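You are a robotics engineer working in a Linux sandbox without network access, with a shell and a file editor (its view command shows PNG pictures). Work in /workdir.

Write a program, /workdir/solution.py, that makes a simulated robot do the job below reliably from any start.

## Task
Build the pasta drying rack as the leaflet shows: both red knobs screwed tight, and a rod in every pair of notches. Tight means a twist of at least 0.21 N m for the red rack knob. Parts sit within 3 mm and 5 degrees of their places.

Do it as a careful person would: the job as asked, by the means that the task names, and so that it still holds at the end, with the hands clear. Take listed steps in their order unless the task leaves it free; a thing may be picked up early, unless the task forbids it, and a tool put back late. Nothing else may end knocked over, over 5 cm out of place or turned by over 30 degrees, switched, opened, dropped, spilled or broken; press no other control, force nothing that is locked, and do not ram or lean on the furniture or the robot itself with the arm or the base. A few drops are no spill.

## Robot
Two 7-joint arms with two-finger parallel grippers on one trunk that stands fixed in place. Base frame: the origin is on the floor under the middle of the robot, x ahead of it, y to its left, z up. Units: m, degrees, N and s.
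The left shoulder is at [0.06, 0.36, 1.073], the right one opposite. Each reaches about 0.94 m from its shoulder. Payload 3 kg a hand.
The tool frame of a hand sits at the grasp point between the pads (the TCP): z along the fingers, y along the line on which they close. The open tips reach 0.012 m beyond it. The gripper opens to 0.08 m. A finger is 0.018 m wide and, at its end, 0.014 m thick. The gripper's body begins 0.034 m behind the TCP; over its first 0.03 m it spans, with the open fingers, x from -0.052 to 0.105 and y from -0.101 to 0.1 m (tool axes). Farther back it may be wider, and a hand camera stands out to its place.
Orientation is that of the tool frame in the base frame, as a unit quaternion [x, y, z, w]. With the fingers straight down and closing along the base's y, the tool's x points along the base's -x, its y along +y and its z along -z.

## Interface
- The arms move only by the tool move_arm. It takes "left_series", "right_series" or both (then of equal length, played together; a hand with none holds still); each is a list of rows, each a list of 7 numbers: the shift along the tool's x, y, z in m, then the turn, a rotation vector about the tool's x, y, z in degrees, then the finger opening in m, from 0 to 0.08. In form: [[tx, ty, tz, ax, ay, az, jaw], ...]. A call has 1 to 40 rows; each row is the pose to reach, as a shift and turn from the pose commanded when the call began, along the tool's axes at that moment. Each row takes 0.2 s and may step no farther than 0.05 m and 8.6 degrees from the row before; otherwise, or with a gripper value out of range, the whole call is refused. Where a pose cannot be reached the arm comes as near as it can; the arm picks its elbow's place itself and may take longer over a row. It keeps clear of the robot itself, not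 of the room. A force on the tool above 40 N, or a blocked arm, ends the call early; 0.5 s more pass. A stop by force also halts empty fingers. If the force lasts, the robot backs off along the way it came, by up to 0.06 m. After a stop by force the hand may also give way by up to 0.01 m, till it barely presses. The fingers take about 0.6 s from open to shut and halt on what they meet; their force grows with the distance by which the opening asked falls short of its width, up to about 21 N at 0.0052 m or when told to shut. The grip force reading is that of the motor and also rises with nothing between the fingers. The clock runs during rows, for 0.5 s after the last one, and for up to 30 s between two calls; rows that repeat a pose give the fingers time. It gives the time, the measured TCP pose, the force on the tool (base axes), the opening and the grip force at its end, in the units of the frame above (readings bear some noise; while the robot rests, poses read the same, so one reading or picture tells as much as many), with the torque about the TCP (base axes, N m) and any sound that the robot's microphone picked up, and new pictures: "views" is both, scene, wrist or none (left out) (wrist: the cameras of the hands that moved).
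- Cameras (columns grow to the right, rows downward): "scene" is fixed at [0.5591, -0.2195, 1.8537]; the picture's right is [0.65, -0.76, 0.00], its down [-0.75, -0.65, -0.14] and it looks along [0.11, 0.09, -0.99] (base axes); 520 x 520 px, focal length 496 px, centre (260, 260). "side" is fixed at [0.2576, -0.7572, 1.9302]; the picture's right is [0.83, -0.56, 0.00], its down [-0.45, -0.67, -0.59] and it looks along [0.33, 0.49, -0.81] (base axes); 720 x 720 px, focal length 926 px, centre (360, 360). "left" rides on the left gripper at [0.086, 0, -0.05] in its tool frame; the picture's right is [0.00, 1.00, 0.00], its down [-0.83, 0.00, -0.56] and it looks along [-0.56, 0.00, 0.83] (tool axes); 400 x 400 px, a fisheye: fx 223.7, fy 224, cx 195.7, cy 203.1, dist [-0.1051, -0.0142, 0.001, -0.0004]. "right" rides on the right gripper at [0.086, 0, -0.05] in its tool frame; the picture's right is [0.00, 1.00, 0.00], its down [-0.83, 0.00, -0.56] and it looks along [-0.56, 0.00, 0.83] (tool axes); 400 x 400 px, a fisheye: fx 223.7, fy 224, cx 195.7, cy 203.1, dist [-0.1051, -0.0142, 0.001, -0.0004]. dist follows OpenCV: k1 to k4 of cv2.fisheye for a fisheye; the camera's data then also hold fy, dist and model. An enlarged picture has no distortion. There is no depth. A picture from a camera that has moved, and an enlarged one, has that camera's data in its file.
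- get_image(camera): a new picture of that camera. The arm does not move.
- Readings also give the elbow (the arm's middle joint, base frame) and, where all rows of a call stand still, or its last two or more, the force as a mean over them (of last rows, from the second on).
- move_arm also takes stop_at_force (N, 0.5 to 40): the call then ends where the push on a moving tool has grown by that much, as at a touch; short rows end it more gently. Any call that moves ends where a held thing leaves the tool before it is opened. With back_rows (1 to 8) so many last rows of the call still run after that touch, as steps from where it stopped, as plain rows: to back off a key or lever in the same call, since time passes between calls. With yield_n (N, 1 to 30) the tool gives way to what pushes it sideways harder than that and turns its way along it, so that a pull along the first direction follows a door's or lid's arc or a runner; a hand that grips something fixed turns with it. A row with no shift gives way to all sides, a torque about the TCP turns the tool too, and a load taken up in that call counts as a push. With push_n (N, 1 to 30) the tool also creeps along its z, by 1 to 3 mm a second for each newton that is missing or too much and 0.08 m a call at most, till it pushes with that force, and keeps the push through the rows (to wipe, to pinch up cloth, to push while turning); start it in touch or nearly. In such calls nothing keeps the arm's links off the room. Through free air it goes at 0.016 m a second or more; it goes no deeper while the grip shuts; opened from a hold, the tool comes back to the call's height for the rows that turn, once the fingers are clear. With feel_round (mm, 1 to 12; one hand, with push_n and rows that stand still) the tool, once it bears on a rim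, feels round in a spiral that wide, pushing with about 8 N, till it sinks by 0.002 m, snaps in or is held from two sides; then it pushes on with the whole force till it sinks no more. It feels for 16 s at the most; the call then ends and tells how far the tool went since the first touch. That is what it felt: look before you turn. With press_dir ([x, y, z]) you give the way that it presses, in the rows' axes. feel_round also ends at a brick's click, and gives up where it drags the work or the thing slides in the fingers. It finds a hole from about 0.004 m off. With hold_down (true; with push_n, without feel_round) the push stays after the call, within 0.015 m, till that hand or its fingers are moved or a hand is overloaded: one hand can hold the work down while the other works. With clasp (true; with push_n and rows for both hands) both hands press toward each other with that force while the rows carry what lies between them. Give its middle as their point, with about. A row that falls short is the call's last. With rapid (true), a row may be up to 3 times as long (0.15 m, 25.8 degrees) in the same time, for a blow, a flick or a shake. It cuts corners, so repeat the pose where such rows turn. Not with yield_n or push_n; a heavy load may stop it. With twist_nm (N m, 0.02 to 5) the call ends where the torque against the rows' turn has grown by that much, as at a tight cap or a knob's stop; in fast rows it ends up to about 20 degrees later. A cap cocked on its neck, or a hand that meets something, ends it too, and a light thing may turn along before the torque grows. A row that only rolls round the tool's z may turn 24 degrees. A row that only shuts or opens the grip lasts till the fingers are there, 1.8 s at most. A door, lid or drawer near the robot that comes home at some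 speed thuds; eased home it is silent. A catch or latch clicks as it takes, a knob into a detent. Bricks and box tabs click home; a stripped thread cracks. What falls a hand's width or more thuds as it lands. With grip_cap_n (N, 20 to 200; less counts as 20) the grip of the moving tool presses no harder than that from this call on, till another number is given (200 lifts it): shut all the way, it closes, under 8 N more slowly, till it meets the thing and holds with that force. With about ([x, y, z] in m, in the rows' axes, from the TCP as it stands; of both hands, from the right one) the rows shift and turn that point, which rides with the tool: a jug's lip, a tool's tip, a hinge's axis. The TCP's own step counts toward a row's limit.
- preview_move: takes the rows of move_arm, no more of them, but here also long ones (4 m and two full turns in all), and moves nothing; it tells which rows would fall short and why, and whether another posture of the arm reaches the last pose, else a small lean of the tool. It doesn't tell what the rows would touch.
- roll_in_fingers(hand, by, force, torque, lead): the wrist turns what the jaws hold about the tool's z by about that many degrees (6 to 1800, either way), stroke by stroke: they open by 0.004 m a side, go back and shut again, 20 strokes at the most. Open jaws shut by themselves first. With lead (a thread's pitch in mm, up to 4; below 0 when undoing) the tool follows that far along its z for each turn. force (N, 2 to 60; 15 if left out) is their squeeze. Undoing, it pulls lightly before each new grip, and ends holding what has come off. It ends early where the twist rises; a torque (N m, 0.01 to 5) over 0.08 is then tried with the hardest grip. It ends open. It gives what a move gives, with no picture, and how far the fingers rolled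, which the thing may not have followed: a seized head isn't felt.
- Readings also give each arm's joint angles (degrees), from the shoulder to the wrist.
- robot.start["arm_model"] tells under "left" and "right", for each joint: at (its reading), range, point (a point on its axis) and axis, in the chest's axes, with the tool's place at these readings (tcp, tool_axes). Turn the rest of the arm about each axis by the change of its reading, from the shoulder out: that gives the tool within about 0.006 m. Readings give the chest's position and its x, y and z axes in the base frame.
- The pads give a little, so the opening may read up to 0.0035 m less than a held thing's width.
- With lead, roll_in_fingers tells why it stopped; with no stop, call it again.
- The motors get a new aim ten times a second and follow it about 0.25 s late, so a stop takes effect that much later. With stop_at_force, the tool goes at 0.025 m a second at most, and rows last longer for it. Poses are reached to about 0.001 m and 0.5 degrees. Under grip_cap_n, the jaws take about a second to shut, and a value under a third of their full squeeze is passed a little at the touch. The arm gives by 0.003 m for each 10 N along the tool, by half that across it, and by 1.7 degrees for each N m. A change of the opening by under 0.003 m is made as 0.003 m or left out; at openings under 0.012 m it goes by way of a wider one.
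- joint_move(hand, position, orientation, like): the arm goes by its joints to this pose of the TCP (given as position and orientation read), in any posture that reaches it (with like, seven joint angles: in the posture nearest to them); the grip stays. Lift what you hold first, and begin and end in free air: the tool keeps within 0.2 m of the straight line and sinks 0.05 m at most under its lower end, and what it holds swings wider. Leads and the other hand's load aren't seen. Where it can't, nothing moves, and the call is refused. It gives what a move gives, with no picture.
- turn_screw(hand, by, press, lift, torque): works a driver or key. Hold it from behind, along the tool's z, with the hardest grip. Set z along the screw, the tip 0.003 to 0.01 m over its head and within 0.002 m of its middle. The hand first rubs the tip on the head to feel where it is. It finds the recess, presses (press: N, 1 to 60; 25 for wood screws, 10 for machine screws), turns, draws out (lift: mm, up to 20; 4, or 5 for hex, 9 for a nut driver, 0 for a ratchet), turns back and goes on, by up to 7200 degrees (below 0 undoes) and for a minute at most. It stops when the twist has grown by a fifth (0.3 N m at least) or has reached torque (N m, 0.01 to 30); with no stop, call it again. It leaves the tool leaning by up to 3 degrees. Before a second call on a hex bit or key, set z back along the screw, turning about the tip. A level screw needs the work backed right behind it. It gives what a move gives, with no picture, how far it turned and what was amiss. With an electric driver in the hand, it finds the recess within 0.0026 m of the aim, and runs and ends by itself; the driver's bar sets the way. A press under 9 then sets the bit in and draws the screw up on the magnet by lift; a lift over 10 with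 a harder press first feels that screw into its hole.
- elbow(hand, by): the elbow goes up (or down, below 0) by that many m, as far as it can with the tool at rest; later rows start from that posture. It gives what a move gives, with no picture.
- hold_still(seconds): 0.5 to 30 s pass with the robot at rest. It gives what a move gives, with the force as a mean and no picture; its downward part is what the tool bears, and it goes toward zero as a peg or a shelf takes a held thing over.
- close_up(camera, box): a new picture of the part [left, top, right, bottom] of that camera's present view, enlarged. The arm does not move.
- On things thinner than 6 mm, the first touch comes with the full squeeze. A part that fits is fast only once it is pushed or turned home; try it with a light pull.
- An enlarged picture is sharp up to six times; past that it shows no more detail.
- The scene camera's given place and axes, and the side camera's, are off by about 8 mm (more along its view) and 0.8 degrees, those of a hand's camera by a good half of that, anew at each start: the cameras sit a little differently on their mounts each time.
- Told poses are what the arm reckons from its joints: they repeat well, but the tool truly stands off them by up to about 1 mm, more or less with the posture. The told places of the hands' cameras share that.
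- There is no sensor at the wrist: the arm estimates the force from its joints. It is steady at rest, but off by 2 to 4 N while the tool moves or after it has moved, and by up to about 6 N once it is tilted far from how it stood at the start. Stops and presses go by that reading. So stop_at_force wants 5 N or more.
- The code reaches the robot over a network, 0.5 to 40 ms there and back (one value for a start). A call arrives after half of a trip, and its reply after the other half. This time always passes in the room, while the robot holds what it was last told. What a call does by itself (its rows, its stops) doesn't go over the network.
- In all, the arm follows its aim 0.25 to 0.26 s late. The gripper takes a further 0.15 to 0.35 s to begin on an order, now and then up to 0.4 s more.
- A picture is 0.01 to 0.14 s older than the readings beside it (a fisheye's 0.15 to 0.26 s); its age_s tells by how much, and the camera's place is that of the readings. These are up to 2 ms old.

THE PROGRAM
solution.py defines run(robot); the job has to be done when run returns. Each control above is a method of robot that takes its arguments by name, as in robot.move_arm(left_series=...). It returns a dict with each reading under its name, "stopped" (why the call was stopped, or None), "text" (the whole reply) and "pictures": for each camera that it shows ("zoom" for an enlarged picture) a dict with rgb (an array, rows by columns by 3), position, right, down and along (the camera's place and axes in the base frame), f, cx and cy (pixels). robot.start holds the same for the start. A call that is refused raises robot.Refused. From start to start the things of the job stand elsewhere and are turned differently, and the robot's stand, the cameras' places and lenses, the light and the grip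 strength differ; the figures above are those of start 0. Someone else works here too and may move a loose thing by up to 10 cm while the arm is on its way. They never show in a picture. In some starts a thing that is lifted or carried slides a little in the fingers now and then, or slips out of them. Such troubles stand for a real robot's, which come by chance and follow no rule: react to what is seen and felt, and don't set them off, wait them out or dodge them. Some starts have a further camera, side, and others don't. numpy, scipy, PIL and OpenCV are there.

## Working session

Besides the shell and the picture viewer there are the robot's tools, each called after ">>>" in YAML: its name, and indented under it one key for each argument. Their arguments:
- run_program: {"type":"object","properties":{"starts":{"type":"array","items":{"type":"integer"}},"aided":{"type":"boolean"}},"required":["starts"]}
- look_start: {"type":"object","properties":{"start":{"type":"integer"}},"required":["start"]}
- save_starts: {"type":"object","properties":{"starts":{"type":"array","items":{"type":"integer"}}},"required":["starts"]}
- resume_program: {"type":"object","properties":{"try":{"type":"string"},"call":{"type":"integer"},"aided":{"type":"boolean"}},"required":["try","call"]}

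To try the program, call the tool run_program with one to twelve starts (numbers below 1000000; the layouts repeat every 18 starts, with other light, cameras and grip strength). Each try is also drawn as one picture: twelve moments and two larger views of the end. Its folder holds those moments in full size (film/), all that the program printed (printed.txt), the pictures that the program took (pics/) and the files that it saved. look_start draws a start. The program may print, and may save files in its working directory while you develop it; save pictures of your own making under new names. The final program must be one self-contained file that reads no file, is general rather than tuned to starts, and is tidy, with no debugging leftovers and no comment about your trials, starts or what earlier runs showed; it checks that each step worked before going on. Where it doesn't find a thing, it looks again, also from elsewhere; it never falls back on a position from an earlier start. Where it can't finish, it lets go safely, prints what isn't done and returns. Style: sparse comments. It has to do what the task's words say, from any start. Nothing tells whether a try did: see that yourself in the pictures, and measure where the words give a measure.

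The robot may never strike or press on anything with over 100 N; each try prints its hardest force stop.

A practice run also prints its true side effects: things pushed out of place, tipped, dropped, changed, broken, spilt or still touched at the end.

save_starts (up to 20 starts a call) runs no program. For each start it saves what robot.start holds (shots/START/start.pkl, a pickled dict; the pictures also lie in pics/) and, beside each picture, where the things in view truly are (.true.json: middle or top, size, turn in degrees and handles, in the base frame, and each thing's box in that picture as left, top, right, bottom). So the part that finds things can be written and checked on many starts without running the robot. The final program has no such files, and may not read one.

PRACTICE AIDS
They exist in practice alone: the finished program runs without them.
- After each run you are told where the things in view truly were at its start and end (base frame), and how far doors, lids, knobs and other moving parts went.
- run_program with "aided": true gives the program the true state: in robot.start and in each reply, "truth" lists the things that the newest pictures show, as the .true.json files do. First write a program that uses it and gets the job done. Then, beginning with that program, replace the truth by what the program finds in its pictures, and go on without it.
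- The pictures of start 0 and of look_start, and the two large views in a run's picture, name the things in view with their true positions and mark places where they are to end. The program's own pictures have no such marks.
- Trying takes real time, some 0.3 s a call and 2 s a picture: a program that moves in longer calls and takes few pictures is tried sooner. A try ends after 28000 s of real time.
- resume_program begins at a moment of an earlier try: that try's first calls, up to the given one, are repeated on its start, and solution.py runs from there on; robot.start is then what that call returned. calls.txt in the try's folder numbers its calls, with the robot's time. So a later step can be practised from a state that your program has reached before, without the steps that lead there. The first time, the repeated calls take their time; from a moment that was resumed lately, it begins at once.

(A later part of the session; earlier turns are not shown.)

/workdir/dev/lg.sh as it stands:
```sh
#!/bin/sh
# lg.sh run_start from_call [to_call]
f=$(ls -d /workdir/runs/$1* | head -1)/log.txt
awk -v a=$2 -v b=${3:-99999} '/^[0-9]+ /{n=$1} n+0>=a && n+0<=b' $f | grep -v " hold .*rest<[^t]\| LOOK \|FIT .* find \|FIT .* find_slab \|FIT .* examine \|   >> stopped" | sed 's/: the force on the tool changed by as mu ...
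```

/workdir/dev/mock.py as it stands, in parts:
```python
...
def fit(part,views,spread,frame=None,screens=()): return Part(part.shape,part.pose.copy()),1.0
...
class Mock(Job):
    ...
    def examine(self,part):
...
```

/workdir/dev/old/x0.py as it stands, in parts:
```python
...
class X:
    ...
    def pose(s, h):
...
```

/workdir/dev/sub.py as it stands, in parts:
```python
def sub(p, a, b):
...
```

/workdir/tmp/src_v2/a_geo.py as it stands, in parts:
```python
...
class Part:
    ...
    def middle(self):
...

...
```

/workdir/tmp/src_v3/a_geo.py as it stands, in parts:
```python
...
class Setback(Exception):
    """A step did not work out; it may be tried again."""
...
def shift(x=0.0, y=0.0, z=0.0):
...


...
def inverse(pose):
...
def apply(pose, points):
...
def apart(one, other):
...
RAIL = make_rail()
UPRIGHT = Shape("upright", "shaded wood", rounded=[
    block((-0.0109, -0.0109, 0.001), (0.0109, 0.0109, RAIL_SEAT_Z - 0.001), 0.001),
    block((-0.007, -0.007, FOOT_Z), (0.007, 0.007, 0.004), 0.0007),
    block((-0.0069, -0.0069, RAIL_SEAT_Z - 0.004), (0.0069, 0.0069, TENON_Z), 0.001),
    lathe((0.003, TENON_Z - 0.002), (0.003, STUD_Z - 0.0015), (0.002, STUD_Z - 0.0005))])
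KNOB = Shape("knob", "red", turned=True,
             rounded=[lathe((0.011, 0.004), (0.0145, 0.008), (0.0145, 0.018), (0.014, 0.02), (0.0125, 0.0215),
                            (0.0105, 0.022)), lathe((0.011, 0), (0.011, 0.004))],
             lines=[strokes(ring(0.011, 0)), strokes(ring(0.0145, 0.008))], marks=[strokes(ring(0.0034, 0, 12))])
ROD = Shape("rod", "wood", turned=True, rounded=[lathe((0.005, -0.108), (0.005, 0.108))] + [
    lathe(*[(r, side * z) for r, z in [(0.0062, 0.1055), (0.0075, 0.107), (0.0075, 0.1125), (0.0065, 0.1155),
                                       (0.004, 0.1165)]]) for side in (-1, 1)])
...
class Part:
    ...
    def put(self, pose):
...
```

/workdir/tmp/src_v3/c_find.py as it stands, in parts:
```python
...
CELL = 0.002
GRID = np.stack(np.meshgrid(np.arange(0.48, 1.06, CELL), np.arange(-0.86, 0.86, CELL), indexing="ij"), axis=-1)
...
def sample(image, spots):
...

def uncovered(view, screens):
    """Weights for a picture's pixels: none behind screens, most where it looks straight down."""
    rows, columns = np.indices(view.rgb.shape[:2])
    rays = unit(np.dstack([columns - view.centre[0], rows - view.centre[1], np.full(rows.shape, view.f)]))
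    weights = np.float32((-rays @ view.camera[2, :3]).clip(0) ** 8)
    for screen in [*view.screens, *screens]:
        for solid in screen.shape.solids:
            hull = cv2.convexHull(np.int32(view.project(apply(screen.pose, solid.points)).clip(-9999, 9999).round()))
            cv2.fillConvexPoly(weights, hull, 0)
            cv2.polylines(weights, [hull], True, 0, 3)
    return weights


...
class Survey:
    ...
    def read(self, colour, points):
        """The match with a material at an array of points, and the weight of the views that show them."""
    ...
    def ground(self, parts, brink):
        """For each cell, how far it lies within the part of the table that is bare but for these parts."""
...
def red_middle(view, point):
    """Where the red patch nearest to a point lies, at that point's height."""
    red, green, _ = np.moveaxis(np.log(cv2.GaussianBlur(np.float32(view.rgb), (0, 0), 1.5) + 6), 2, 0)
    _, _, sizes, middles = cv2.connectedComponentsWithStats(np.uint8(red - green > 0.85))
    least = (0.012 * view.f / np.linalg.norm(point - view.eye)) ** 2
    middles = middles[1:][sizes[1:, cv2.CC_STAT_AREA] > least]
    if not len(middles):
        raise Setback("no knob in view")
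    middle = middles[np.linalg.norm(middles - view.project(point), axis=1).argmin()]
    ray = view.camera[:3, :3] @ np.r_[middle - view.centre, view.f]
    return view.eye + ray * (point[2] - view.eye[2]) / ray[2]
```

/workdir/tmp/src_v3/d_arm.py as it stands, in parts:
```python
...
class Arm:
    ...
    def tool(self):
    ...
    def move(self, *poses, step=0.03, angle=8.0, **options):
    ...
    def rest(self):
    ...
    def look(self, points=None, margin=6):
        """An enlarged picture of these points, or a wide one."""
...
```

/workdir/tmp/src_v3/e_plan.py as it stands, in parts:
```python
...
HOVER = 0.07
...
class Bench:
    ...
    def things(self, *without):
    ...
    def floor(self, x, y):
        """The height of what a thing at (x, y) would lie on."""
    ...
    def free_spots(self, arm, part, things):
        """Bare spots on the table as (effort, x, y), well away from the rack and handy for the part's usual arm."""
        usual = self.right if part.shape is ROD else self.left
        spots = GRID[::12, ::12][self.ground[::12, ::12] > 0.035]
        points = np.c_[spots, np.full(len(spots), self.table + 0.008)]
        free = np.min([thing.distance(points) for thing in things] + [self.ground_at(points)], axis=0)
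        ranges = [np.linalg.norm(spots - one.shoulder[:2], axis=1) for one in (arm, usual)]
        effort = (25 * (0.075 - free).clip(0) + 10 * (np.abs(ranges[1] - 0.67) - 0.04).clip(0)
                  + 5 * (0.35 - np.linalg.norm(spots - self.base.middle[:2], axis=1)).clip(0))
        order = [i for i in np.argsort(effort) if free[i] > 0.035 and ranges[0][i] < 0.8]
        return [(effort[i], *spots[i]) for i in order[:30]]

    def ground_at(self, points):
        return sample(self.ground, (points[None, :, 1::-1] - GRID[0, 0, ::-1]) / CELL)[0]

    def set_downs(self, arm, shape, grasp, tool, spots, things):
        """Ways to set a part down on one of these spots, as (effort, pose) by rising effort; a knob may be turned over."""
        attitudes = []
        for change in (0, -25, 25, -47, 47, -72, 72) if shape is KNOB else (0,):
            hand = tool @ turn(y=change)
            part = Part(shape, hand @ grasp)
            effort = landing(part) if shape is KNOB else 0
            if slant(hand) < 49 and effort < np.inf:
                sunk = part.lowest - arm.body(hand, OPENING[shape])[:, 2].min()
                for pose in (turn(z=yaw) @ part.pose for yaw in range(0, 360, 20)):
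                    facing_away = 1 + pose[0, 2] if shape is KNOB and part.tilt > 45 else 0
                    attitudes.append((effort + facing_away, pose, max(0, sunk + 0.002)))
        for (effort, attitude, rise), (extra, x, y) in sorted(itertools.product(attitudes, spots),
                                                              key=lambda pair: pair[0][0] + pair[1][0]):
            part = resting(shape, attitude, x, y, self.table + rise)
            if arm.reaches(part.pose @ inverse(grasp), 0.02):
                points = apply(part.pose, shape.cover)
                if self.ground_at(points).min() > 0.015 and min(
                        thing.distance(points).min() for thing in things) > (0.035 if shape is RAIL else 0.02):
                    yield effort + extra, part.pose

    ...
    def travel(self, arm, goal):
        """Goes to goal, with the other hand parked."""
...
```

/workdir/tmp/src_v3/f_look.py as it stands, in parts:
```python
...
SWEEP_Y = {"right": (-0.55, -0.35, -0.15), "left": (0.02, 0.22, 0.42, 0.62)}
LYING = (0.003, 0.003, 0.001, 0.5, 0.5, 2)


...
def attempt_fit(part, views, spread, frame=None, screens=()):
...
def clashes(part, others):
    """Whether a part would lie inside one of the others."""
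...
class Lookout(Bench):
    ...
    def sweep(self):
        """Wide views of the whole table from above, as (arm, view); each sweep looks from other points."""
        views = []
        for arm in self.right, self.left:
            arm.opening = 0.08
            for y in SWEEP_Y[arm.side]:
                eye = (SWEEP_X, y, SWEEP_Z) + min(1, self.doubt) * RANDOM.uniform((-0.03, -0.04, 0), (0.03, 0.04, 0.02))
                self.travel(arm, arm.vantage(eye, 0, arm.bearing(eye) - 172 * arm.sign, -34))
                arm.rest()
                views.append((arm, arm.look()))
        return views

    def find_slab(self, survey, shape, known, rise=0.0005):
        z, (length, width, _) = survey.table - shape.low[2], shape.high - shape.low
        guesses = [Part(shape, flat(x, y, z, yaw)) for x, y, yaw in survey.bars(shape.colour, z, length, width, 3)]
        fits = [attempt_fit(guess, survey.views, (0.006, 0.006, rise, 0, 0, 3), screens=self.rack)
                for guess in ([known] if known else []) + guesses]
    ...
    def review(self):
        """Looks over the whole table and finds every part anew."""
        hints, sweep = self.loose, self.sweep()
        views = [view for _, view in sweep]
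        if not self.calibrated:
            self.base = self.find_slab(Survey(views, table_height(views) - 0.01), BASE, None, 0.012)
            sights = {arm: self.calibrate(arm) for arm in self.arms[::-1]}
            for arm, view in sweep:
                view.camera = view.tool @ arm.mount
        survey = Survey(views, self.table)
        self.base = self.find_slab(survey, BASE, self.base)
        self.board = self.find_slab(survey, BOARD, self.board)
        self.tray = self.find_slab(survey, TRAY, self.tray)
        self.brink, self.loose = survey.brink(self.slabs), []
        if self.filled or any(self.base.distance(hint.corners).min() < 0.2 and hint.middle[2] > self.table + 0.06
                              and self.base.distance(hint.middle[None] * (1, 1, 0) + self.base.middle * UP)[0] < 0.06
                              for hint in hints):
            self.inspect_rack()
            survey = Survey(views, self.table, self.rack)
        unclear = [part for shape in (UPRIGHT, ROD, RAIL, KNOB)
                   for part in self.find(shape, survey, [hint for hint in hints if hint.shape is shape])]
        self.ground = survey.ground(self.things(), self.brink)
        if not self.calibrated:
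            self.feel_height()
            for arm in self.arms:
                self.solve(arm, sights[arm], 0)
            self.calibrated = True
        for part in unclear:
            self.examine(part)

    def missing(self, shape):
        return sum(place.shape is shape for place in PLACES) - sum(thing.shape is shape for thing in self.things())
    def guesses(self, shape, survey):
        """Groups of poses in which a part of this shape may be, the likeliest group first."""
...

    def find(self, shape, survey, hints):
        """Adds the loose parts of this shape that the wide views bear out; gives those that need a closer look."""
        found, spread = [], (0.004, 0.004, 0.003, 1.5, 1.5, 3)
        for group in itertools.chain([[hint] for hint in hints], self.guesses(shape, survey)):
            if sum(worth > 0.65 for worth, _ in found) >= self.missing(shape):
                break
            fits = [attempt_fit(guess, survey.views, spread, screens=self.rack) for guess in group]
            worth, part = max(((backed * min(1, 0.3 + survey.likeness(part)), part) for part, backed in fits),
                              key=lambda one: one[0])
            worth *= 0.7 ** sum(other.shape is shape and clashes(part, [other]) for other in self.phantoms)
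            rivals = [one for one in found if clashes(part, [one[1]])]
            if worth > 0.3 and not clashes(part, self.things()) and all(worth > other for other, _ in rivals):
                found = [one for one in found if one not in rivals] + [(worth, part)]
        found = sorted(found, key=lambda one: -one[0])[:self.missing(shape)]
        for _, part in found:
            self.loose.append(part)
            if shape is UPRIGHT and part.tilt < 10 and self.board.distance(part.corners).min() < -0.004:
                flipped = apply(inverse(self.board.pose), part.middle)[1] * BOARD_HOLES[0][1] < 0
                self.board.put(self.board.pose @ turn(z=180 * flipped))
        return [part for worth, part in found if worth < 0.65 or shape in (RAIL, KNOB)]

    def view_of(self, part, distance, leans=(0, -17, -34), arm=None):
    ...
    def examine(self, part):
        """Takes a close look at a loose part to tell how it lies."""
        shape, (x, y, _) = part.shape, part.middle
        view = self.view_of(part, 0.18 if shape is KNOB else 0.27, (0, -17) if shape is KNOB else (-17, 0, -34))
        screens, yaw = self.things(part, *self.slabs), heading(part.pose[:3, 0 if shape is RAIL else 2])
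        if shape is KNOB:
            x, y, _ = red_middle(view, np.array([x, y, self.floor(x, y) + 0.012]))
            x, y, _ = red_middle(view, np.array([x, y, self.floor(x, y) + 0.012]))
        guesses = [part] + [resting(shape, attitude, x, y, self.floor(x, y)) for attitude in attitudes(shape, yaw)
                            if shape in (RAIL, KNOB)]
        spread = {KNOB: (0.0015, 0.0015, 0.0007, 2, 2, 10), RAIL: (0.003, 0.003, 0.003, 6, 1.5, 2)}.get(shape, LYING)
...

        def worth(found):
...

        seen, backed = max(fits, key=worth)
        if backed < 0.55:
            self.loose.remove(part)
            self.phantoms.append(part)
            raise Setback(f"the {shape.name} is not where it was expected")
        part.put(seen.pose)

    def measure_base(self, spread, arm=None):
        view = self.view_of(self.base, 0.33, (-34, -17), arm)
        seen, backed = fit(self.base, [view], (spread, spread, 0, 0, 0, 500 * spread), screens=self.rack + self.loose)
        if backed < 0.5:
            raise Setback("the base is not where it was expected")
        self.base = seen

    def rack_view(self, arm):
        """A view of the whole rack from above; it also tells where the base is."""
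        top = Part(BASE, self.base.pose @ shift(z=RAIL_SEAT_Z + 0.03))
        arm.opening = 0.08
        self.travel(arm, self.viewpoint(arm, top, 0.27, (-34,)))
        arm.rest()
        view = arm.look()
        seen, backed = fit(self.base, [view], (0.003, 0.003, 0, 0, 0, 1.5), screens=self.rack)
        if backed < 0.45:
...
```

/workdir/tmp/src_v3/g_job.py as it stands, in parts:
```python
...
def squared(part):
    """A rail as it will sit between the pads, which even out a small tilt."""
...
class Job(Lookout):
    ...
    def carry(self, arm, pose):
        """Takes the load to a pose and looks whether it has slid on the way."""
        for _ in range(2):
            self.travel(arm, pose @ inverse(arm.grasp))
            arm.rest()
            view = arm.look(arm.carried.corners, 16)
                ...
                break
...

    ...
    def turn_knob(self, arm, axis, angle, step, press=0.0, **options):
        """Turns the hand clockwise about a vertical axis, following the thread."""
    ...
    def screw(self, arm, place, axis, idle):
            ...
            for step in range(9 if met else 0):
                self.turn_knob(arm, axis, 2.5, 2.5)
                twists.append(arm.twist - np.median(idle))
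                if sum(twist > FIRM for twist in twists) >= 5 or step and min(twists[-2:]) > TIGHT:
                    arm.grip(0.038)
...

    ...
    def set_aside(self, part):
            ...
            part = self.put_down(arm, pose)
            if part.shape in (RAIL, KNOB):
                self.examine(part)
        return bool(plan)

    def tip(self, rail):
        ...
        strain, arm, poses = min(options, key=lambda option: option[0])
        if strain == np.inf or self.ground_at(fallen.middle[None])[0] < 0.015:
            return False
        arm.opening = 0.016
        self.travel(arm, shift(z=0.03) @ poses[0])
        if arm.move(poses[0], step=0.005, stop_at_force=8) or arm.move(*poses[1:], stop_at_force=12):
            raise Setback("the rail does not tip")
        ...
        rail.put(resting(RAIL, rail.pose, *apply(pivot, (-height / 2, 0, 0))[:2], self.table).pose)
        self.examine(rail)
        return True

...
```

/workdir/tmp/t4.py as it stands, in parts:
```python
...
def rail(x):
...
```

```bash
cd /workdir; W=200 sh dev/lg.sh 036_start5 70 190 | sed 's/ q [-0-9 ]*$//' | grep -v THING | cut -c1-190 | head -150
```

```text
70 t130 hold L 0 rest<take<set_aside  [0.7262 0.2664 0.8406] yaw-9.9 sl8 F [0.8,1.8,1.2] T [-0.26,0.08,0.04] gap 0.0357 0.0
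   FIT rail [18] take 0.88 mid [0.7361 0.2625 0.7537] yaw170.1 tilt89.4 moved [ 0.7 -1.7  0.3  0.2  0.1  0. ] err [-0.9 -0.5  0.7] true yaw -101.0 tilt 90
72 t131 L 4 settle<take<set_aside  [0.7328 0.2631 0.7997] yaw-9.9 sl8 F [1.5,1.0,0.2] T [-0.13,0.11,-0.02] gap 0.0357 0.0
73 t132 L 2 settle<take<set_aside  [0.7323 0.2633 0.7995] yaw-9.8 sl8 F [-0.1,1.0,0.5] T [-0.21,-0.12,-0.03] gap 0.0357 0.0
74 t134 L 6 take<set_aside {'saf': 10} [0.7356 0.2621 0.7715] yaw-9.8 sl8 F [0.4,0.6,2.5] T [-0.25,-0.05,0.15] gap 0.0357 0.0
75 t135 L 1 grip<take<set_aside  [0.7356 0.2621 0.7714] yaw-9.8 sl8 F [0.5,0.7,2.0] T [-0.29,-0.09,0.15] gap 0.0177 36.9
76 t136 L 4 take<set_aside  [0.7359 0.2628 0.806 ] yaw-9.8 sl8 F [0.4,-0.9,-1.3] T [0.0,-0.01,0.11] gap 0.0177 37.2
77 t141 L 20 tr<carry<put_down<set_aside  [0.7215 0.5802 0.8067] yaw-29.6 sl8 F [0.2,1.4,-0.2] T [-0.21,0.03,0.01] gap 0.0177 37.0
   FIT rail [19] check_load 0.81 mid [0.7217 0.5786 0.7888] yaw150.3 tilt89.3 moved [-1.  -0.9 -0.6 -0.1 -0.2 -0.5] err [-0.3 -0.4  0.8] true yaw 12.0 tilt 91
80 t143 L 3 put_down<set_aside  [0.7192 0.581  0.7773] yaw-30.1 sl8 F [0.2,-0.9,0.7] T [0.0,0.08,0.09] gap 0.0177 36.8
81 t145 L 3 lower<put_down<set_aside {'saf': 6} [0.7196 0.5812 0.7711] yaw-30.1 sl8 F [-0.7,0.6,3.0] T [-0.09,0.06,0.07] gap 0.0177 36.8
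82 t146 L 1 grip<release<put_down<set_aside  [0.7194 0.5811 0.77  ] yaw-30.1 sl8 F [0.4,1.2,2.7] T [-0.14,0.02,0.05] gap 0.0357 0.0
83 t148 L 7 release<put_down<set_aside  [0.7113 0.5872 0.8392] yaw-30.1 sl8 F [0.9,0.5,0.2] T [-0.22,-0.03,0.04] gap 0.0357 0.0
84 t149 L 4 tr<view_of<examine<set_aside  [0.7134 0.5878 0.9398] yaw-30.1 sl17 F [0.5,-0.9,0.2] T [-0.01,-0.16,-0.01] gap 0.0799 0.0
== advance call 86 real 139 []
== set_aside call 86 real 139 ['knob[0.6034 0.3639 0.7521]']
87 t154 L 8 tr<take<set_aside  [0.5813 0.385  0.8225] yaw-44.8 sl25 F [0.6,1.1,0.8] T [-0.13,0.12,0.1] gap 0.0384 0.0
88 t155 hold L 0 rest<take<set_aside  [0.5818 0.3853 0.8226] yaw-44.8 sl25 F [0.3,0.0,1.3] T [-0.01,0.07,0.13] gap 0.0384 0.1
   FIT knob [21] take 0.94 mid [0.6025 0.3631 0.7524] yaw-8.6 tilt179.9 moved [-0.9 -0.8  0.2 -0.1  0.  -0.4] err [-2.5  0.1  1.4] true yaw -57.0 tilt 180
90 t157 L 4 settle<take<set_aside  [0.5947 0.3714 0.7842] yaw-45.2 sl25 F [1.1,2.1,1.3] T [-0.31,0.23,-0.03] gap 0.0384 0.1
91 t158 L 2 settle<take<set_aside  [0.5938 0.3705 0.7832] yaw-45.2 sl25 F [1.8,0.6,1.9] T [-0.13,0.31,-0.03] gap 0.0384 0.0
92 t159 L 2 settle<take<set_aside  [0.5941 0.372  0.7843] yaw-45.1 sl25 F [1.1,1.5,0.2] T [-0.27,0.21,-0.07] gap 0.0384 0.0
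93 t160 L 2 settle<take<set_aside  [0.5939 0.3718 0.7842] yaw-44.7 sl25 F [1.4,1.0,0.0] T [-0.22,0.23,-0.04] gap 0.0384 0.1
94 t161 L 6 take<set_aside {'saf': 10} [0.6026 0.3629 0.7587] yaw-45.1 sl25 F [0.2,1.7,1.1] T [-0.29,0.16,0.22] gap 0.0384 0.0
95 t162 L 1 grip<take<set_aside  [0.6027 0.3631 0.7587] yaw-45.1 sl25 F [0.1,1.2,0.7] T [-0.15,0.15,0.25] gap 0.0272 36.8
96 t164 L 4 take<set_aside  [0.6024 0.3628 0.7931] yaw-45.1 sl25 F [-0.5,1.1,0.7] T [-0.12,0.08,0.06] gap 0.0272 36.8
97 t167 L 12 tr<carry<put_down<set_aside  [0.6276 0.744  0.7945] yaw-44.6 sl47 F [-0.8,0.6,0.2] T [-0.08,-0.21,-0.07] gap 0.0272 37.6
   FIT knob [22] check_load 0.92 mid [0.6221 0.7474 0.7907] yaw25.6 tilt105.7 moved [-1.3 -1.2  1.2  0.1  2.2 -0. ] err [-0.9 -1.6 -0.3] true yaw -80.0 tilt 108
100 t169 L 3 put_down<set_aside  [0.6293 0.7438 0.7671] yaw-45.1 sl45 F [0.4,-0.2,0.4] T [0.02,-0.14,0.09] gap 0.0272 37.1
101 t170 L 3 lower<put_down<set_aside {'saf': 6} [0.6293 0.7442 0.7589] yaw-45.0 sl45 F [0.2,0.0,-0.7] T [0.04,-0.11,-0.05] gap 0.0265 36.6
102 t171 L 1 grip<release<put_down<set_aside  [0.6291 0.7442 0.7587] yaw-45.0 sl45 F [0.4,0.0,-0.4] T [0.06,-0.09,-0.03] gap 0.0394 0.2
103 t173 L 7 release<put_down<set_aside  [0.6637 0.7096 0.8087] yaw-45.1 sl45 F [-1.8,0.5,-2.0] T [0.06,-0.06,-0.12] gap 0.0394 0.0
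104 t175 L 8 tr<view_of<examine<set_aside  [0.6215 0.7609 0.8553] yaw-60.3 sl0 F [0.7,0.3,0.0] T [-0.2,0.0,-0.05] gap 0.0792 0.1
== advance call 106 real 166 []
== tip call 106 real 166 ['rail[0.7199 0.5805 0.7544]']
107 t181 L 16 tr<tip  [0.7073 0.5593 0.8024] yaw60.7 sl0 F [0.1,1.1,0.2] T [-0.14,0.03,0.04] gap 0.0163 0.1
108 t183 L 7 tip {'saf': 8} [0.7077 0.5587 0.7716] yaw59.7 sl0 F [1.0,0.5,1.2] T [-0.19,0.09,0.31] gap 0.0163 0.1
109 t186 L 13 tip {'saf': 12} [0.7261 0.5917 0.7746] yaw59.7 sl0 F [-0.1,-0.4,1.7] T [-0.21,-0.02,0.08] gap 0.0163 0.0
110 t187 L 2 tip  [0.7257 0.5917 0.8239] yaw59.7 sl0 F [0.6,-0.7,-0.7] T [0.08,0.04,-0.03] gap 0.0163 0.2
111 t188 L 3 tr<view_of<examine<tip  [0.7224 0.593  0.9395] yaw60.2 sl17 F [-0.7,0.5,0.0] T [-0.11,-0.05,0.05] gap 0.0799 0.1
== SETBACK in tip the rail is not where it was expected
== SETBACK in advance the rail is not where it was expected
PRINT setback: the rail is not where it was expected
== let_go call 113 real 175 []
114 t190 L 1 grip<let_go  [0.7227 0.593  0.9395] yaw60.1 sl17 F [-0.2,0.7,-0.2] T [-0.11,-0.02,0.03] gap 0.0799 0.1
115 t192 L 4 let_go  [0.7277 0.6032 0.9775] yaw60.1 sl17 F [-0.1,0.8,0.6] T [-0.12,-0.01,0.14] gap 0.0799 0.1
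== review call 115 real 176 []
116 t196 L 18 tr<sweep  [0.6297 0.6196 1.0927] yaw-59.8 sl0 F [1.6,-0.1,-0.7] T [-0.15,0.1,0.18] gap 0.0799 0.1
117 t200 R 17 tr<sweep  [ 0.7017 -0.5388  1.0423] yaw156.2 sl34 F [-0.3,-2.4,1.9] T [0.03,0.0,0.28] gap 0.0799 0.0
120 t202 R 5 tr<sweep  [ 0.696  -0.3562  1.0422] yaw172.3 sl34 F [-0.1,-1.3,2.6] T [0.05,0.18,0.3] gap 0.0799 0.2
123 t205 R 5 tr<sweep  [ 0.6998 -0.1657  1.0425] yaw188.5 sl34 F [0.2,-2.2,3.1] T [0.02,0.09,0.21] gap 0.0799 0.1
126 t211 R 21 tr<sweep  [ 0.6294 -0.6203  1.094 ] yaw60.0 sl0 F [-0.2,0.9,3.0] T [-0.12,0.14,-0.04] gap 0.0799 0.2
127 t216 L 22 tr<sweep  [0.6904 0.0384 1.0439] yaw-198.3 sl34 F [1.6,1.2,-0.7] T [-0.23,0.15,0.01] gap 0.0799 0.0
130 t219 L 5 tr<sweep  [0.6815 0.229  1.0453] yaw-182.9 sl34 F [0.7,-0.8,0.8] T [-0.04,0.02,0.14] gap 0.0799 0.1
133 t221 L 5 tr<sweep  [0.696  0.4061 1.0454] yaw-166.9 sl34 F [2.1,0.8,0.1] T [-0.17,0.08,0.09] gap 0.0799 0.0
136 t224 L 5 tr<sweep  [0.6878 0.5838 1.0461] yaw-151.4 sl34 F [0.3,-0.7,0.0] T [0.08,-0.08,0.06] gap 0.0799 0.0
139 t237 L 7 tr<view_of<examine  [0.7751 0.6071 0.9352] yaw-119.6 sl17 F [1.8,-1.1,-0.2] T [0.03,0.1,0.04] gap 0.0799 0.1
142 t241 L 5 tr<view_of<examine  [0.7972 0.4596 0.9504] yaw-90.1 sl17 F [0.7,0.9,-0.4] T [-0.21,-0.14,0.05] gap 0.0799 0.0
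145 t245 L 9 tr<view_of<examine  [0.6359 0.7514 0.8534] yaw-119.8 sl0 F [-0.2,-1.2,2.0] T [-0.01,-0.05,0.1] gap 0.0799 0.1
148 t249 L 10 tr<view_of<examine  [0.6865 0.3579 0.8669] yaw-60.1 sl0 F [0.9,0.2,0.6] T [-0.13,0.11,-0.05] gap 0.0799 0.0
   table 0.7402
== advance call 150 real 237 []
== tip call 150 real 237 ['rail[0.7677 0.5995 0.7534]']
151 t256 L 16 tr<tip  [0.7554 0.5764 0.8018] yaw60.5 sl0 F [0.1,1.1,0.1] T [-0.19,-0.06,0.03] gap 0.016 0.1
152 t258 L 7 tip {'saf': 8} [0.7551 0.578  0.7718] yaw60.4 sl0 F [1.2,-0.4,1.3] T [0.04,0.14,0.2] gap 0.016 0.1
153 t261 L 13 tip {'saf': 12} [0.7748 0.6105 0.7741] yaw60.1 sl0 F [-1.2,-0.9,1.2] T [0.1,-0.18,0.13] gap 0.016 0.0
154 t262 L 2 tip  [0.7744 0.6106 0.8245] yaw60.2 sl0 F [0.5,0.7,0.2] T [-0.16,0.01,0.13] gap 0.016 0.0
155 t264 L 6 tr<view_of<examine<tip  [0.7756 0.6075 0.9392] yaw90.0 sl16 F [1.2,0.4,-0.4] T [-0.05,0.27,0.14] gap 0.0796 0.0
== advance call 157 real 249 []
== set_aside call 157 real 249 ['knob[0.6271 0.7446 0.7537]']
158 t271 L 20 tr<take<set_aside  [0.605  0.7665 0.8235] yaw-45.9 sl25 F [0.8,0.8,0.8] T [-0.13,0.26,0.11] gap 0.0388 0.1
159 t272 hold L 0 rest<take<set_aside  [0.6052 0.7665 0.8235] yaw-45.6 sl25 F [1.5,-0.1,1.1] T [-0.03,0.3,0.17] gap 0.0388 0.1
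   FIT knob [37] take 0.98 mid [0.6275 0.7431 0.7542] yaw112.0 tilt89.5 moved [ 0.4 -1.6  0.4  0.   0.  -0. ] err [-1.5 -0.9  1.2] true yaw -136.0 tilt 90
161 t274 L 4 settle<take<set_aside  [0.617  0.753  0.7864] yaw-45.6 sl25 F [-1.1,2.1,2.0] T [-0.3,0.02,0.13] gap 0.0388 0.2
162 t275 L 2 settle<take<set_aside  [0.6184 0.7528 0.785 ] yaw-45.7 sl25 F [0.3,1.3,1.5] T [-0.25,0.14,0.1] gap 0.0388 0.0
163 t276 L 2 settle<take<set_aside  [0.6176 0.7533 0.7866] yaw-45.9 sl25 F [0.8,1.8,0.7] T [-0.2,0.11,0.06] gap 0.0388 0.0
164 t277 L 2 settle<take<set_aside  [0.6179 0.7534 0.7855] yaw-45.4 sl25 F [1.3,0.5,2.3] T [-0.08,0.27,0.18] gap 0.0388 0.1
165 t278 L 6 take<set_aside {'saf': 10} [0.626  0.7442 0.761 ] yaw-46.0 sl25 F [0.8,0.5,2.3] T [-0.03,0.17,0.15] gap 0.0388 0.1
166 t280 L 1 grip<take<set_aside  [0.626  0.7442 0.761 ] yaw-45.9 sl25 F [0.7,0.3,2.4] T [-0.02,0.16,0.17] gap 0.0262 36.8
167 t281 L 4 take<set_aside  [0.6258 0.7444 0.7961] yaw-45.9 sl25 F [-0.1,-0.2,-1.4] T [-0.1,0.07,0.08] gap 0.0262 36.9
168 t284 L 14 tr<carry<put_down<set_aside  [0.6252 0.7419 0.7932] yaw-85.6 sl47 F [0.6,0.4,-0.9] T [0.04,-0.22,-0.01] gap 0.0262 36.7
   FIT knob [38] check_load 0.98 mid [0.6234 0.7478 0.7897] yaw94.4 tilt17.6 moved [ 0.4 -1.3 -0.4  0.1  0.1 -0.1] err [-1.6 -0.2 -0.3] true yaw 118.0 tilt 18
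171 t287 L 3 put_down<set_aside  [0.6257 0.7421 0.764 ] yaw-85.8 sl47 F [0.1,-0.2,-0.2] T [-0.04,-0.18,-0.06] gap 0.0262 37.1
172 t288 L 3 lower<put_down<set_aside {'saf': 6} [0.6254 0.7422 0.7573] yaw-85.8 sl47 F [-0.7,0.3,2.3] T [-0.08,-0.17,-0.09] gap 0.0262 36.7
   STOPPED: stopped in row 3 (left hand) touch
173 t289 L 1 grip<release<put_down<set_aside  [0.6253 0.7422 0.7572] yaw-85.8 sl47 F [-0.8,0.0,1.8] T [-0.09,-0.18,-0.08] gap 0.0394 0.1
174 t291 L 7 release<put_down<set_aside  [0.6284 0.6909 0.8042] yaw-86.0 sl47 F [0.0,-0.7,-1.9] T [0.11,-0.18,-0.05] gap 0.0394 0.1
175 t294 L 10 tr<view_of<examine<set_aside  [0.6311 0.6203 1.0937] yaw-59.6 sl0 F [0.1,0.9,0.6] T [-0.1,0.05,0.04] gap 0.0792 0.1
176 t297 join L 0 unwind<tr<view_of<examine {'hand': 'left','position': [0.6311,0.6203,1.0937],'orientation': [0.497,0.868,-0.003,-0.001],'like': [-25,12,0,98,0,68,-85]} [0.6313 0.6204 1.093
177 t299 L 7 tr<view_of<examine<set_aside  [0.6283 0.761  0.8528] yaw-89.7 sl0 F [1.5,1.6,-0.7] T [-0.19,0.17,0.06] gap 0.0792 0.1
== advance call 179 real 285 []
== push_base call 179 real 285 []
== mount call 179 real 286 ['place0']
180 t305 L 13 tr<take  [0.7635 0.3228 0.9753] yaw-6.9 sl20 F [1.0,0.1,1.4] T [-0.14,0.12,0.14] gap 0.0357 0.0
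181 t306 hold L 0 rest<take  [0.7635 0.323  0.9751] yaw-7.1 sl20 F [0.1,-0.4,0.5] T [-0.13,0.0,0.18] gap 0.0357 0.1
   FIT upright [40] take 0.79 mid [0.7878 0.3151 0.8429] yaw-7.4 tilt0.5 moved [ 0.2 -3.5  0.5  0.1  0.2 -0.2] err [-0.2 -0.9 -0.9] true yaw -99.0 tilt 0
183 t307 L 4 settle<take  [0.7787 0.3164 0.9344] yaw-7.1 sl20 F [0.7,1.8,0.5] T [-0.41,0.07,-0.03] gap 0.0357 0.0
184 t308 L 2 settle<take  [0.7786 0.3171 0.9358] yaw-7.7 sl19 F [0.3,-0.4,1.7] T [-0.16,0.01,0.01] gap 0.0357 0.0
185 t309 L 2 settle<take  [0.779  0.317  0.9351] yaw-7.1 sl20 F [-0.1,1.2,1.2] T [-0.25,-0.07,0.01] gap 0.0357 0.0
186 t311 L 6 take {'saf': 10} [0.7877 0.316  0.9082] yaw-7.7 sl20 F [-0.8,0.3,1.3] T [-0.18,-0.03,0.21] gap 0.0357 0.0
187 t312 L 1 grip<take  [0.7876 0.3161 0.9082] yaw-7.7 sl20 F [-0.7,1.0,1.8] T [-0.18,-0.04,0.17] gap 0.0221 36.9
188 t313 L 4 take  [0.7876 0.3163 0.9439] yaw-7.8 sl20 F [0.9,1.0,-1.0] T [-0.18,-0.02,0.05] gap 0.0221 37.5
189 t317 L 17 tr<carry<set_upright  [ 0.7147 -0.0418  0.9559] yaw-98.0 sl20 F [-1.0,-0.7,-0.5] T [-0.03,-0.01,0.15] gap 0.0221 37.2
```

```bash
cd /workdir; cat dev/sub.py; cat > tmp/e1.py <<'EOF'
exec(open('/workdir/dev/sub.py').read())
sub('f', '''        unclear = [part for shape in (UPRIGHT, ROD, RAIL, KNOB)
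                   for part in self.find(shape, survey, [hint for hint in hints if hint.shape is shape])]
        self.ground = survey.ground(self.things(), self.brink)
''', '''        unclear = self.find_parts(survey, hints, LYING)
        self.ground = survey.ground(self.things(), self.brink)
''')
sub('f', '''        for part in unclear:
            self.examine(part)

''', '''        for spread in LYING, LEANING, None:
            for part in unclear:
                self.examine(part)
            unclear = spread and self.find_parts(survey, hints, spread)

''')
sub('f', '''LYING = (0.003, 0.003, 0.001, 0.5, 0.5, 2)
''', '''LYING = (0.0035, 0.0035, 0.0007, 0.5, 0.5, 2.5)
LEANING = (0.005, 0.005, 0.008, 4, 4, 3)
''')
sub('f', '''    def find(self, shape, survey, hints):
        """Adds the loose parts of this shape that the wide views bear out; gives those that need a closer look."""
        found, spread = [], (0.004, 0.004, 0.003, 1.5, 1.5, 3)
        for group in itertools.chain([[hint] for hint in hints], self.guesses(shape, survey)):
''', '''    def find_parts(self, survey, hints, spread):
        """Adds the missing parts that the wide views bear out; gives those that need a closer look."""
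        return [part for shape in (UPRIGHT, ROD, RAIL, KNOB) if self.missing(shape)
                for part in self.find(shape, survey, [hint for hint in hints if hint.shape is shape], spread)]

    def find(self, shape, survey, hints, spread):
        found = []
        for group in itertools.chain([[hint] for hint in hints], self.guesses(shape, survey)):
''')
sub('f', '''            worth *= 0.7 ** sum(other.shape is shape and clashes(part, [other]) for other in self.phantoms)
''', '''            worth *= 0.7 ** sum(other.shape is shape and clashes(part, [other]) for other in self.phantoms)
            worth *= 0.6 if read_plan(self.brink, part.middle[None])[0] < 0.02 else 1
''')
sub('f', '''        return [part for worth, part in found if worth < 0.65 or shape in (RAIL, KNOB)]
''', '''        home = self.tray if shape is ROD else self.board
        return [part for worth, part in found
                if worth < 0.6 or shape in (RAIL, KNOB) or self.floor(*part.middle[:2]) != home.pose[2, 3]]
''')
sub('f', '''        """Takes a close look at a loose part to tell how it lies."""
''', '''        """Takes a close look at a loose part to tell how it lies; forgets it if it is not there."""
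''')
sub('f', '''        if backed < 0.55:
            self.loose.remove(part)
            self.phantoms.append(part)
            raise Setback(f"the {shape.name} is not where it was expected")
        part.put(seen.pose)
''', '''        if backed < 0.55:
            self.forget(part)
        else:
            part.put(seen.pose)

    def forget(self, part):
        self.loose.remove(part)
        self.phantoms.append(part)

    def confirm(self, arm, part):
        """A last look, from where the hand stands, at a part that it is about to touch."""
        arm.rest()
        points = apply(part.pose, part.shape.cover)
        ranges = np.linalg.norm(points - arm.tool[:3, 3], axis=1)
        view = arm.look(points[ranges < ranges.min() + (0.05 if part.shape is RAIL else 0.15)], 16)
        seen, backed = attempt_fit(part, [view], LYING, screens=self.things(part, *self.slabs))
        if backed < 0.5 or apart(seen.pose, part.pose) > 0.009:
            self.phantoms.append(part)
            raise Setback(f"the {part.shape.name} is not where it was")
        return seen
''')
sub('f', '''            x, y, _ = red_middle(view, np.array([x, y, self.floor(x, y) + 0.012]))
            x, y, _ = red_middle(view, np.array([x, y, self.floor(x, y) + 0.012]))
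''', '''            for _ in range(2):
                x, y, _ = red_middle(view, np.array([x, y, self.floor(x, y) + 0.012]))
''')
sub('c', '''    if not len(middles):
        raise Setback("no knob in view")
''', '''    if not len(middles):
        return point
''')
sub('c', '''def uncovered(''', '''def read_plan(plan, points):
    return sample(plan, (points[None, :, 1::-1] - GRID[0, 0, ::-1]) / CELL)[0]


def uncovered(''')
sub('e', '''    def ground_at(self, points):
        return sample(self.ground, (points[None, :, 1::-1] - GRID[0, 0, ::-1]) / CELL)[0]

''', '')
sub('e', '[self.ground_at(points)]', '[read_plan(self.ground, points)]')
sub('e', 'if self.ground_at(points).min()', 'if read_plan(self.ground, points).min()')
sub('g', 'self.ground_at(fallen.middle[None])[0]', 'read_plan(self.ground, fallen.middle[None])[0]')
sub('g', '''        arm.rest()
        near = apply(part.pose, shape.cover)
        view = arm.look(near[np.linalg.norm(near - hold[:3, 3], axis=1) < (0.09 if shape is RAIL else 0.2)], 16)
        seen, backed = fit(part, [view], LYING, screens=self.things(part, *self.slabs))
        if backed < 0.5 or apart(seen.pose, part.pose) > 0.008:
            raise Setback(f"the {shape.name} is not where it was")
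        grasp = inverse(hold) @ squared(part).pose
''', '''        seen, grasp = self.confirm(arm, part), inverse(hold) @ squared(part).pose
''')
sub('g', '''            if part.shape in (RAIL, KNOB):
                self.examine(part)
        return bool(plan)
''', '''            self.follow(part)
        return bool(plan)

    def follow(self, part):
        """Sees how a part has come to lie."""
        self.examine(part)
        if part not in self.loose:
            raise Setback(f"the {part.shape.name} is not where it was expected")
''')
sub('g', '''        self.travel(arm, shift(z=0.03) @ poses[0])
        if arm.move(poses[0]''', '''        self.travel(arm, shift(z=HOVER) @ poses[0])
        change = shift(*(self.confirm(arm, rail).middle - rail.middle) * (1, 1, 0))
        pivot, poses = change @ pivot, [change @ pose for pose in poses]
        arm.move(shift(z=0.03) @ poses[0])
        if arm.move(poses[0]''')
sub('g', '''        self.examine(rail)
        return True''', '''        self.follow(rail)
        return True''')
sub('g', '''                self.turn_knob(arm, axis, 2.5, 2.5)
''', '''                self.turn_knob(arm, axis, 2.5, 2.5)
                arm.rest()
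''')
EOF
python tmp/e1.py; grep -n "ground_at" src/* dev/*.py tmp/m5.py; cat dev/mock.py
```

```text
def sub(p, a, b):
    p = '/workdir/src/' + {'a':'a_geo','b':'b_see','c':'c_find','d':'d_arm','e':'e_plan','f':'f_look','g':'g_job'}[p] + '.py' if len(p) == 1 else p
    s = open(p).read(); assert s.count(a) == 1, (p, a, s.count(a)); open(p, 'w').write(s.replace(a, b))
exec(open('/workdir/dev/lib.py').read())
import types, traceback
def true_parts(T):
    P=[]
    for n,ts in T.items():
      for t in ts:
        c=np.array(t['centre'])
        if 'upright' in n: P.append(Part(UPRIGHT,flat(*c,t['yaw'])@shift(z=-.0795)))
        if 'rail' in n: P.append(Part(RAIL,flat(*c,t['yaw']+90)@turn(x=t['tilt'])@shift(z=-.009)))
        if 'knob' in n: P.append(Part(KNOB,flat(*c,t['yaw'])@turn(x=t['tilt'])@shift(z=-.011)))
        if 'drying rod' in n: P.append(Part(ROD,flat(*c,t['yaw'])@turn(x=t['tilt'])))
    return P
def fit(part,views,spread,frame=None,screens=()): return Part(part.shape,part.pose.copy()),1.0
Arm.look=lambda self,*a,**k: types.SimpleNamespace(eye=(self.tool@self.mount)[:3,3])
class R:
    class Refused(Exception): pass
class Mock(Job):
    def __init__(self,s):
        r=R(); r.start=pickle.load(open(f'/workdir/shots/{s}/start.pkl','rb')); self.s=s
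        super().__init__(r); self.readings=dict(r.start); self.rows=0; self.notes=[]; self.first=True; self.worst=1; self.t0=time.time()
    def call(self,name,**a):
        for arm in self.arms:
            rows=a.get(arm.side+'_series')
            if rows:
                T=arm.tool; self.rows+=len(rows)+2.5
                for r in rows: self.worst=min(self.worst,arm.slack(T@twist(np.array(r[:6]))))
                P=T@twist(np.array(rows[-1][:6]))
                self.readings[arm.side+'_position']=P[:3,3]; self.readings[arm.side+'_orientation']=Rotation.from_matrix(P[:3,:3]).as_quat()
                self.readings[arm.side+'_finger_gap']=rows[-1][6] or self.width
        return dict(stopped=None,text='')
    def review(self):
        self.sweep()
        if not self.first: return
        self.first=False
        T=truth_of(self.s); self.table=.74; self.loose=true_parts(T); b=T['pasta rack base'][0]
        self.base=Part(BASE,flat(*b['centre'],b['yaw'])@shift(z=.015))
        U=sorted([p.middle for p in self.loose if p.shape is UPRIGHT],key=lambda m:m[0])
        self.board=Part(BOARD,flat(*U[0][:2],.756,heading(U[1]-U[0]))@shift(-.015,.06))
        rods=[p for p in self.loose if p.shape is ROD]
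        self.tray=Part(TRAY,flat(*np.mean([r.middle for r in rods],axis=0)[:2],.744,heading(rods[0].pose[:3,2])))
        left=self.tray.middle[1]+1.08
        self.brink=np.float32(np.minimum(GRID[...,0]-.552,min(left,.74)-GRID[...,1])); self.ground=np.float32(np.minimum(self.brink,np.minimum(.98-GRID[...,0],GRID[...,1]+.3)))
        for p in self.loose:
            if p.shape in (RAIL,KNOB): self.view_of(p,.18 if p.shape is KNOB else .27)
    def examine(self,part):
        self.view_of(part,.18 if part.shape is KNOB else .27)
        x,y,_=part.middle
        if part.shape is KNOB:
            A=turn() if part.tilt<40 else turn(x=180) if part.tilt>150 else turn(z=heading(part.pose[:3,2]))@turn(y=90)
            part.put(resting(KNOB,A,x,y,.74).pose)
        elif getattr(self,'tipping',0): part.put(resting(RAIL,turn(z=heading(part.pose[:3,0])),x,y,.74).pose)
    def tip(self,r):
        self.tipping=1; ok=super().tip(r); self.tipping=0
        if ok: self.notes.append('tip')
        return ok
    def take(self,arm,part,hold):
        self.width=np.mean(WIDTHS[part.shape]); super().take(arm,part,hold); self.pick='%s%s%d'%(part.shape.name[:3],arm.side[0].upper(),slant(hold))
    def release(self,arm,*a):
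        if len(self.notes)>int(os.environ.get("N",32)) or time.time()-self.t0>120: raise KeyboardInterrupt
        self.notes.append(self.pick+'>%d'%slant(arm.tool)+('@%.2f,%.2f'%tuple(arm.tool[:2,3]) if arm.tool[2,3]<.8 else '')); return super().release(arm,*a)
    def screw(self,arm,place,axis,idle):
        arm.grip(.038); arm.move(shift(z=.05)@arm.tool); self.tight.add(place); self.notes.append(self.pick)
    def inspect_rack(self): self.rack_view(self.left); self.view_of(Part(BASE, self.base.pose @ shift(z=0.1)), 0.36, (0, -17), self.left)
    def push_base(self):
        ok=super().push_base()
        if ok: self.notes.append('push(%.3f,%.3f,%d)'%(*self.base.middle[:2],heading(self.base.pose[:3,0])))
        return ok
for s in eval(sys.argv[1]):
    t=time.time(); m=Mock(s)
    try: m.build(); m.park()
    except KeyboardInterrupt: pass
    except Exception: traceback.print_exc()
    P=PushPlanner(m)
    print(s,m.undone() or 'OK','cpu %d sim %d short %.3f slack %.3f'%(time.time()-t,m.rows*.2,P.shortfall(*P.start),m.worst),' '.join(m.notes),flush=True)
```

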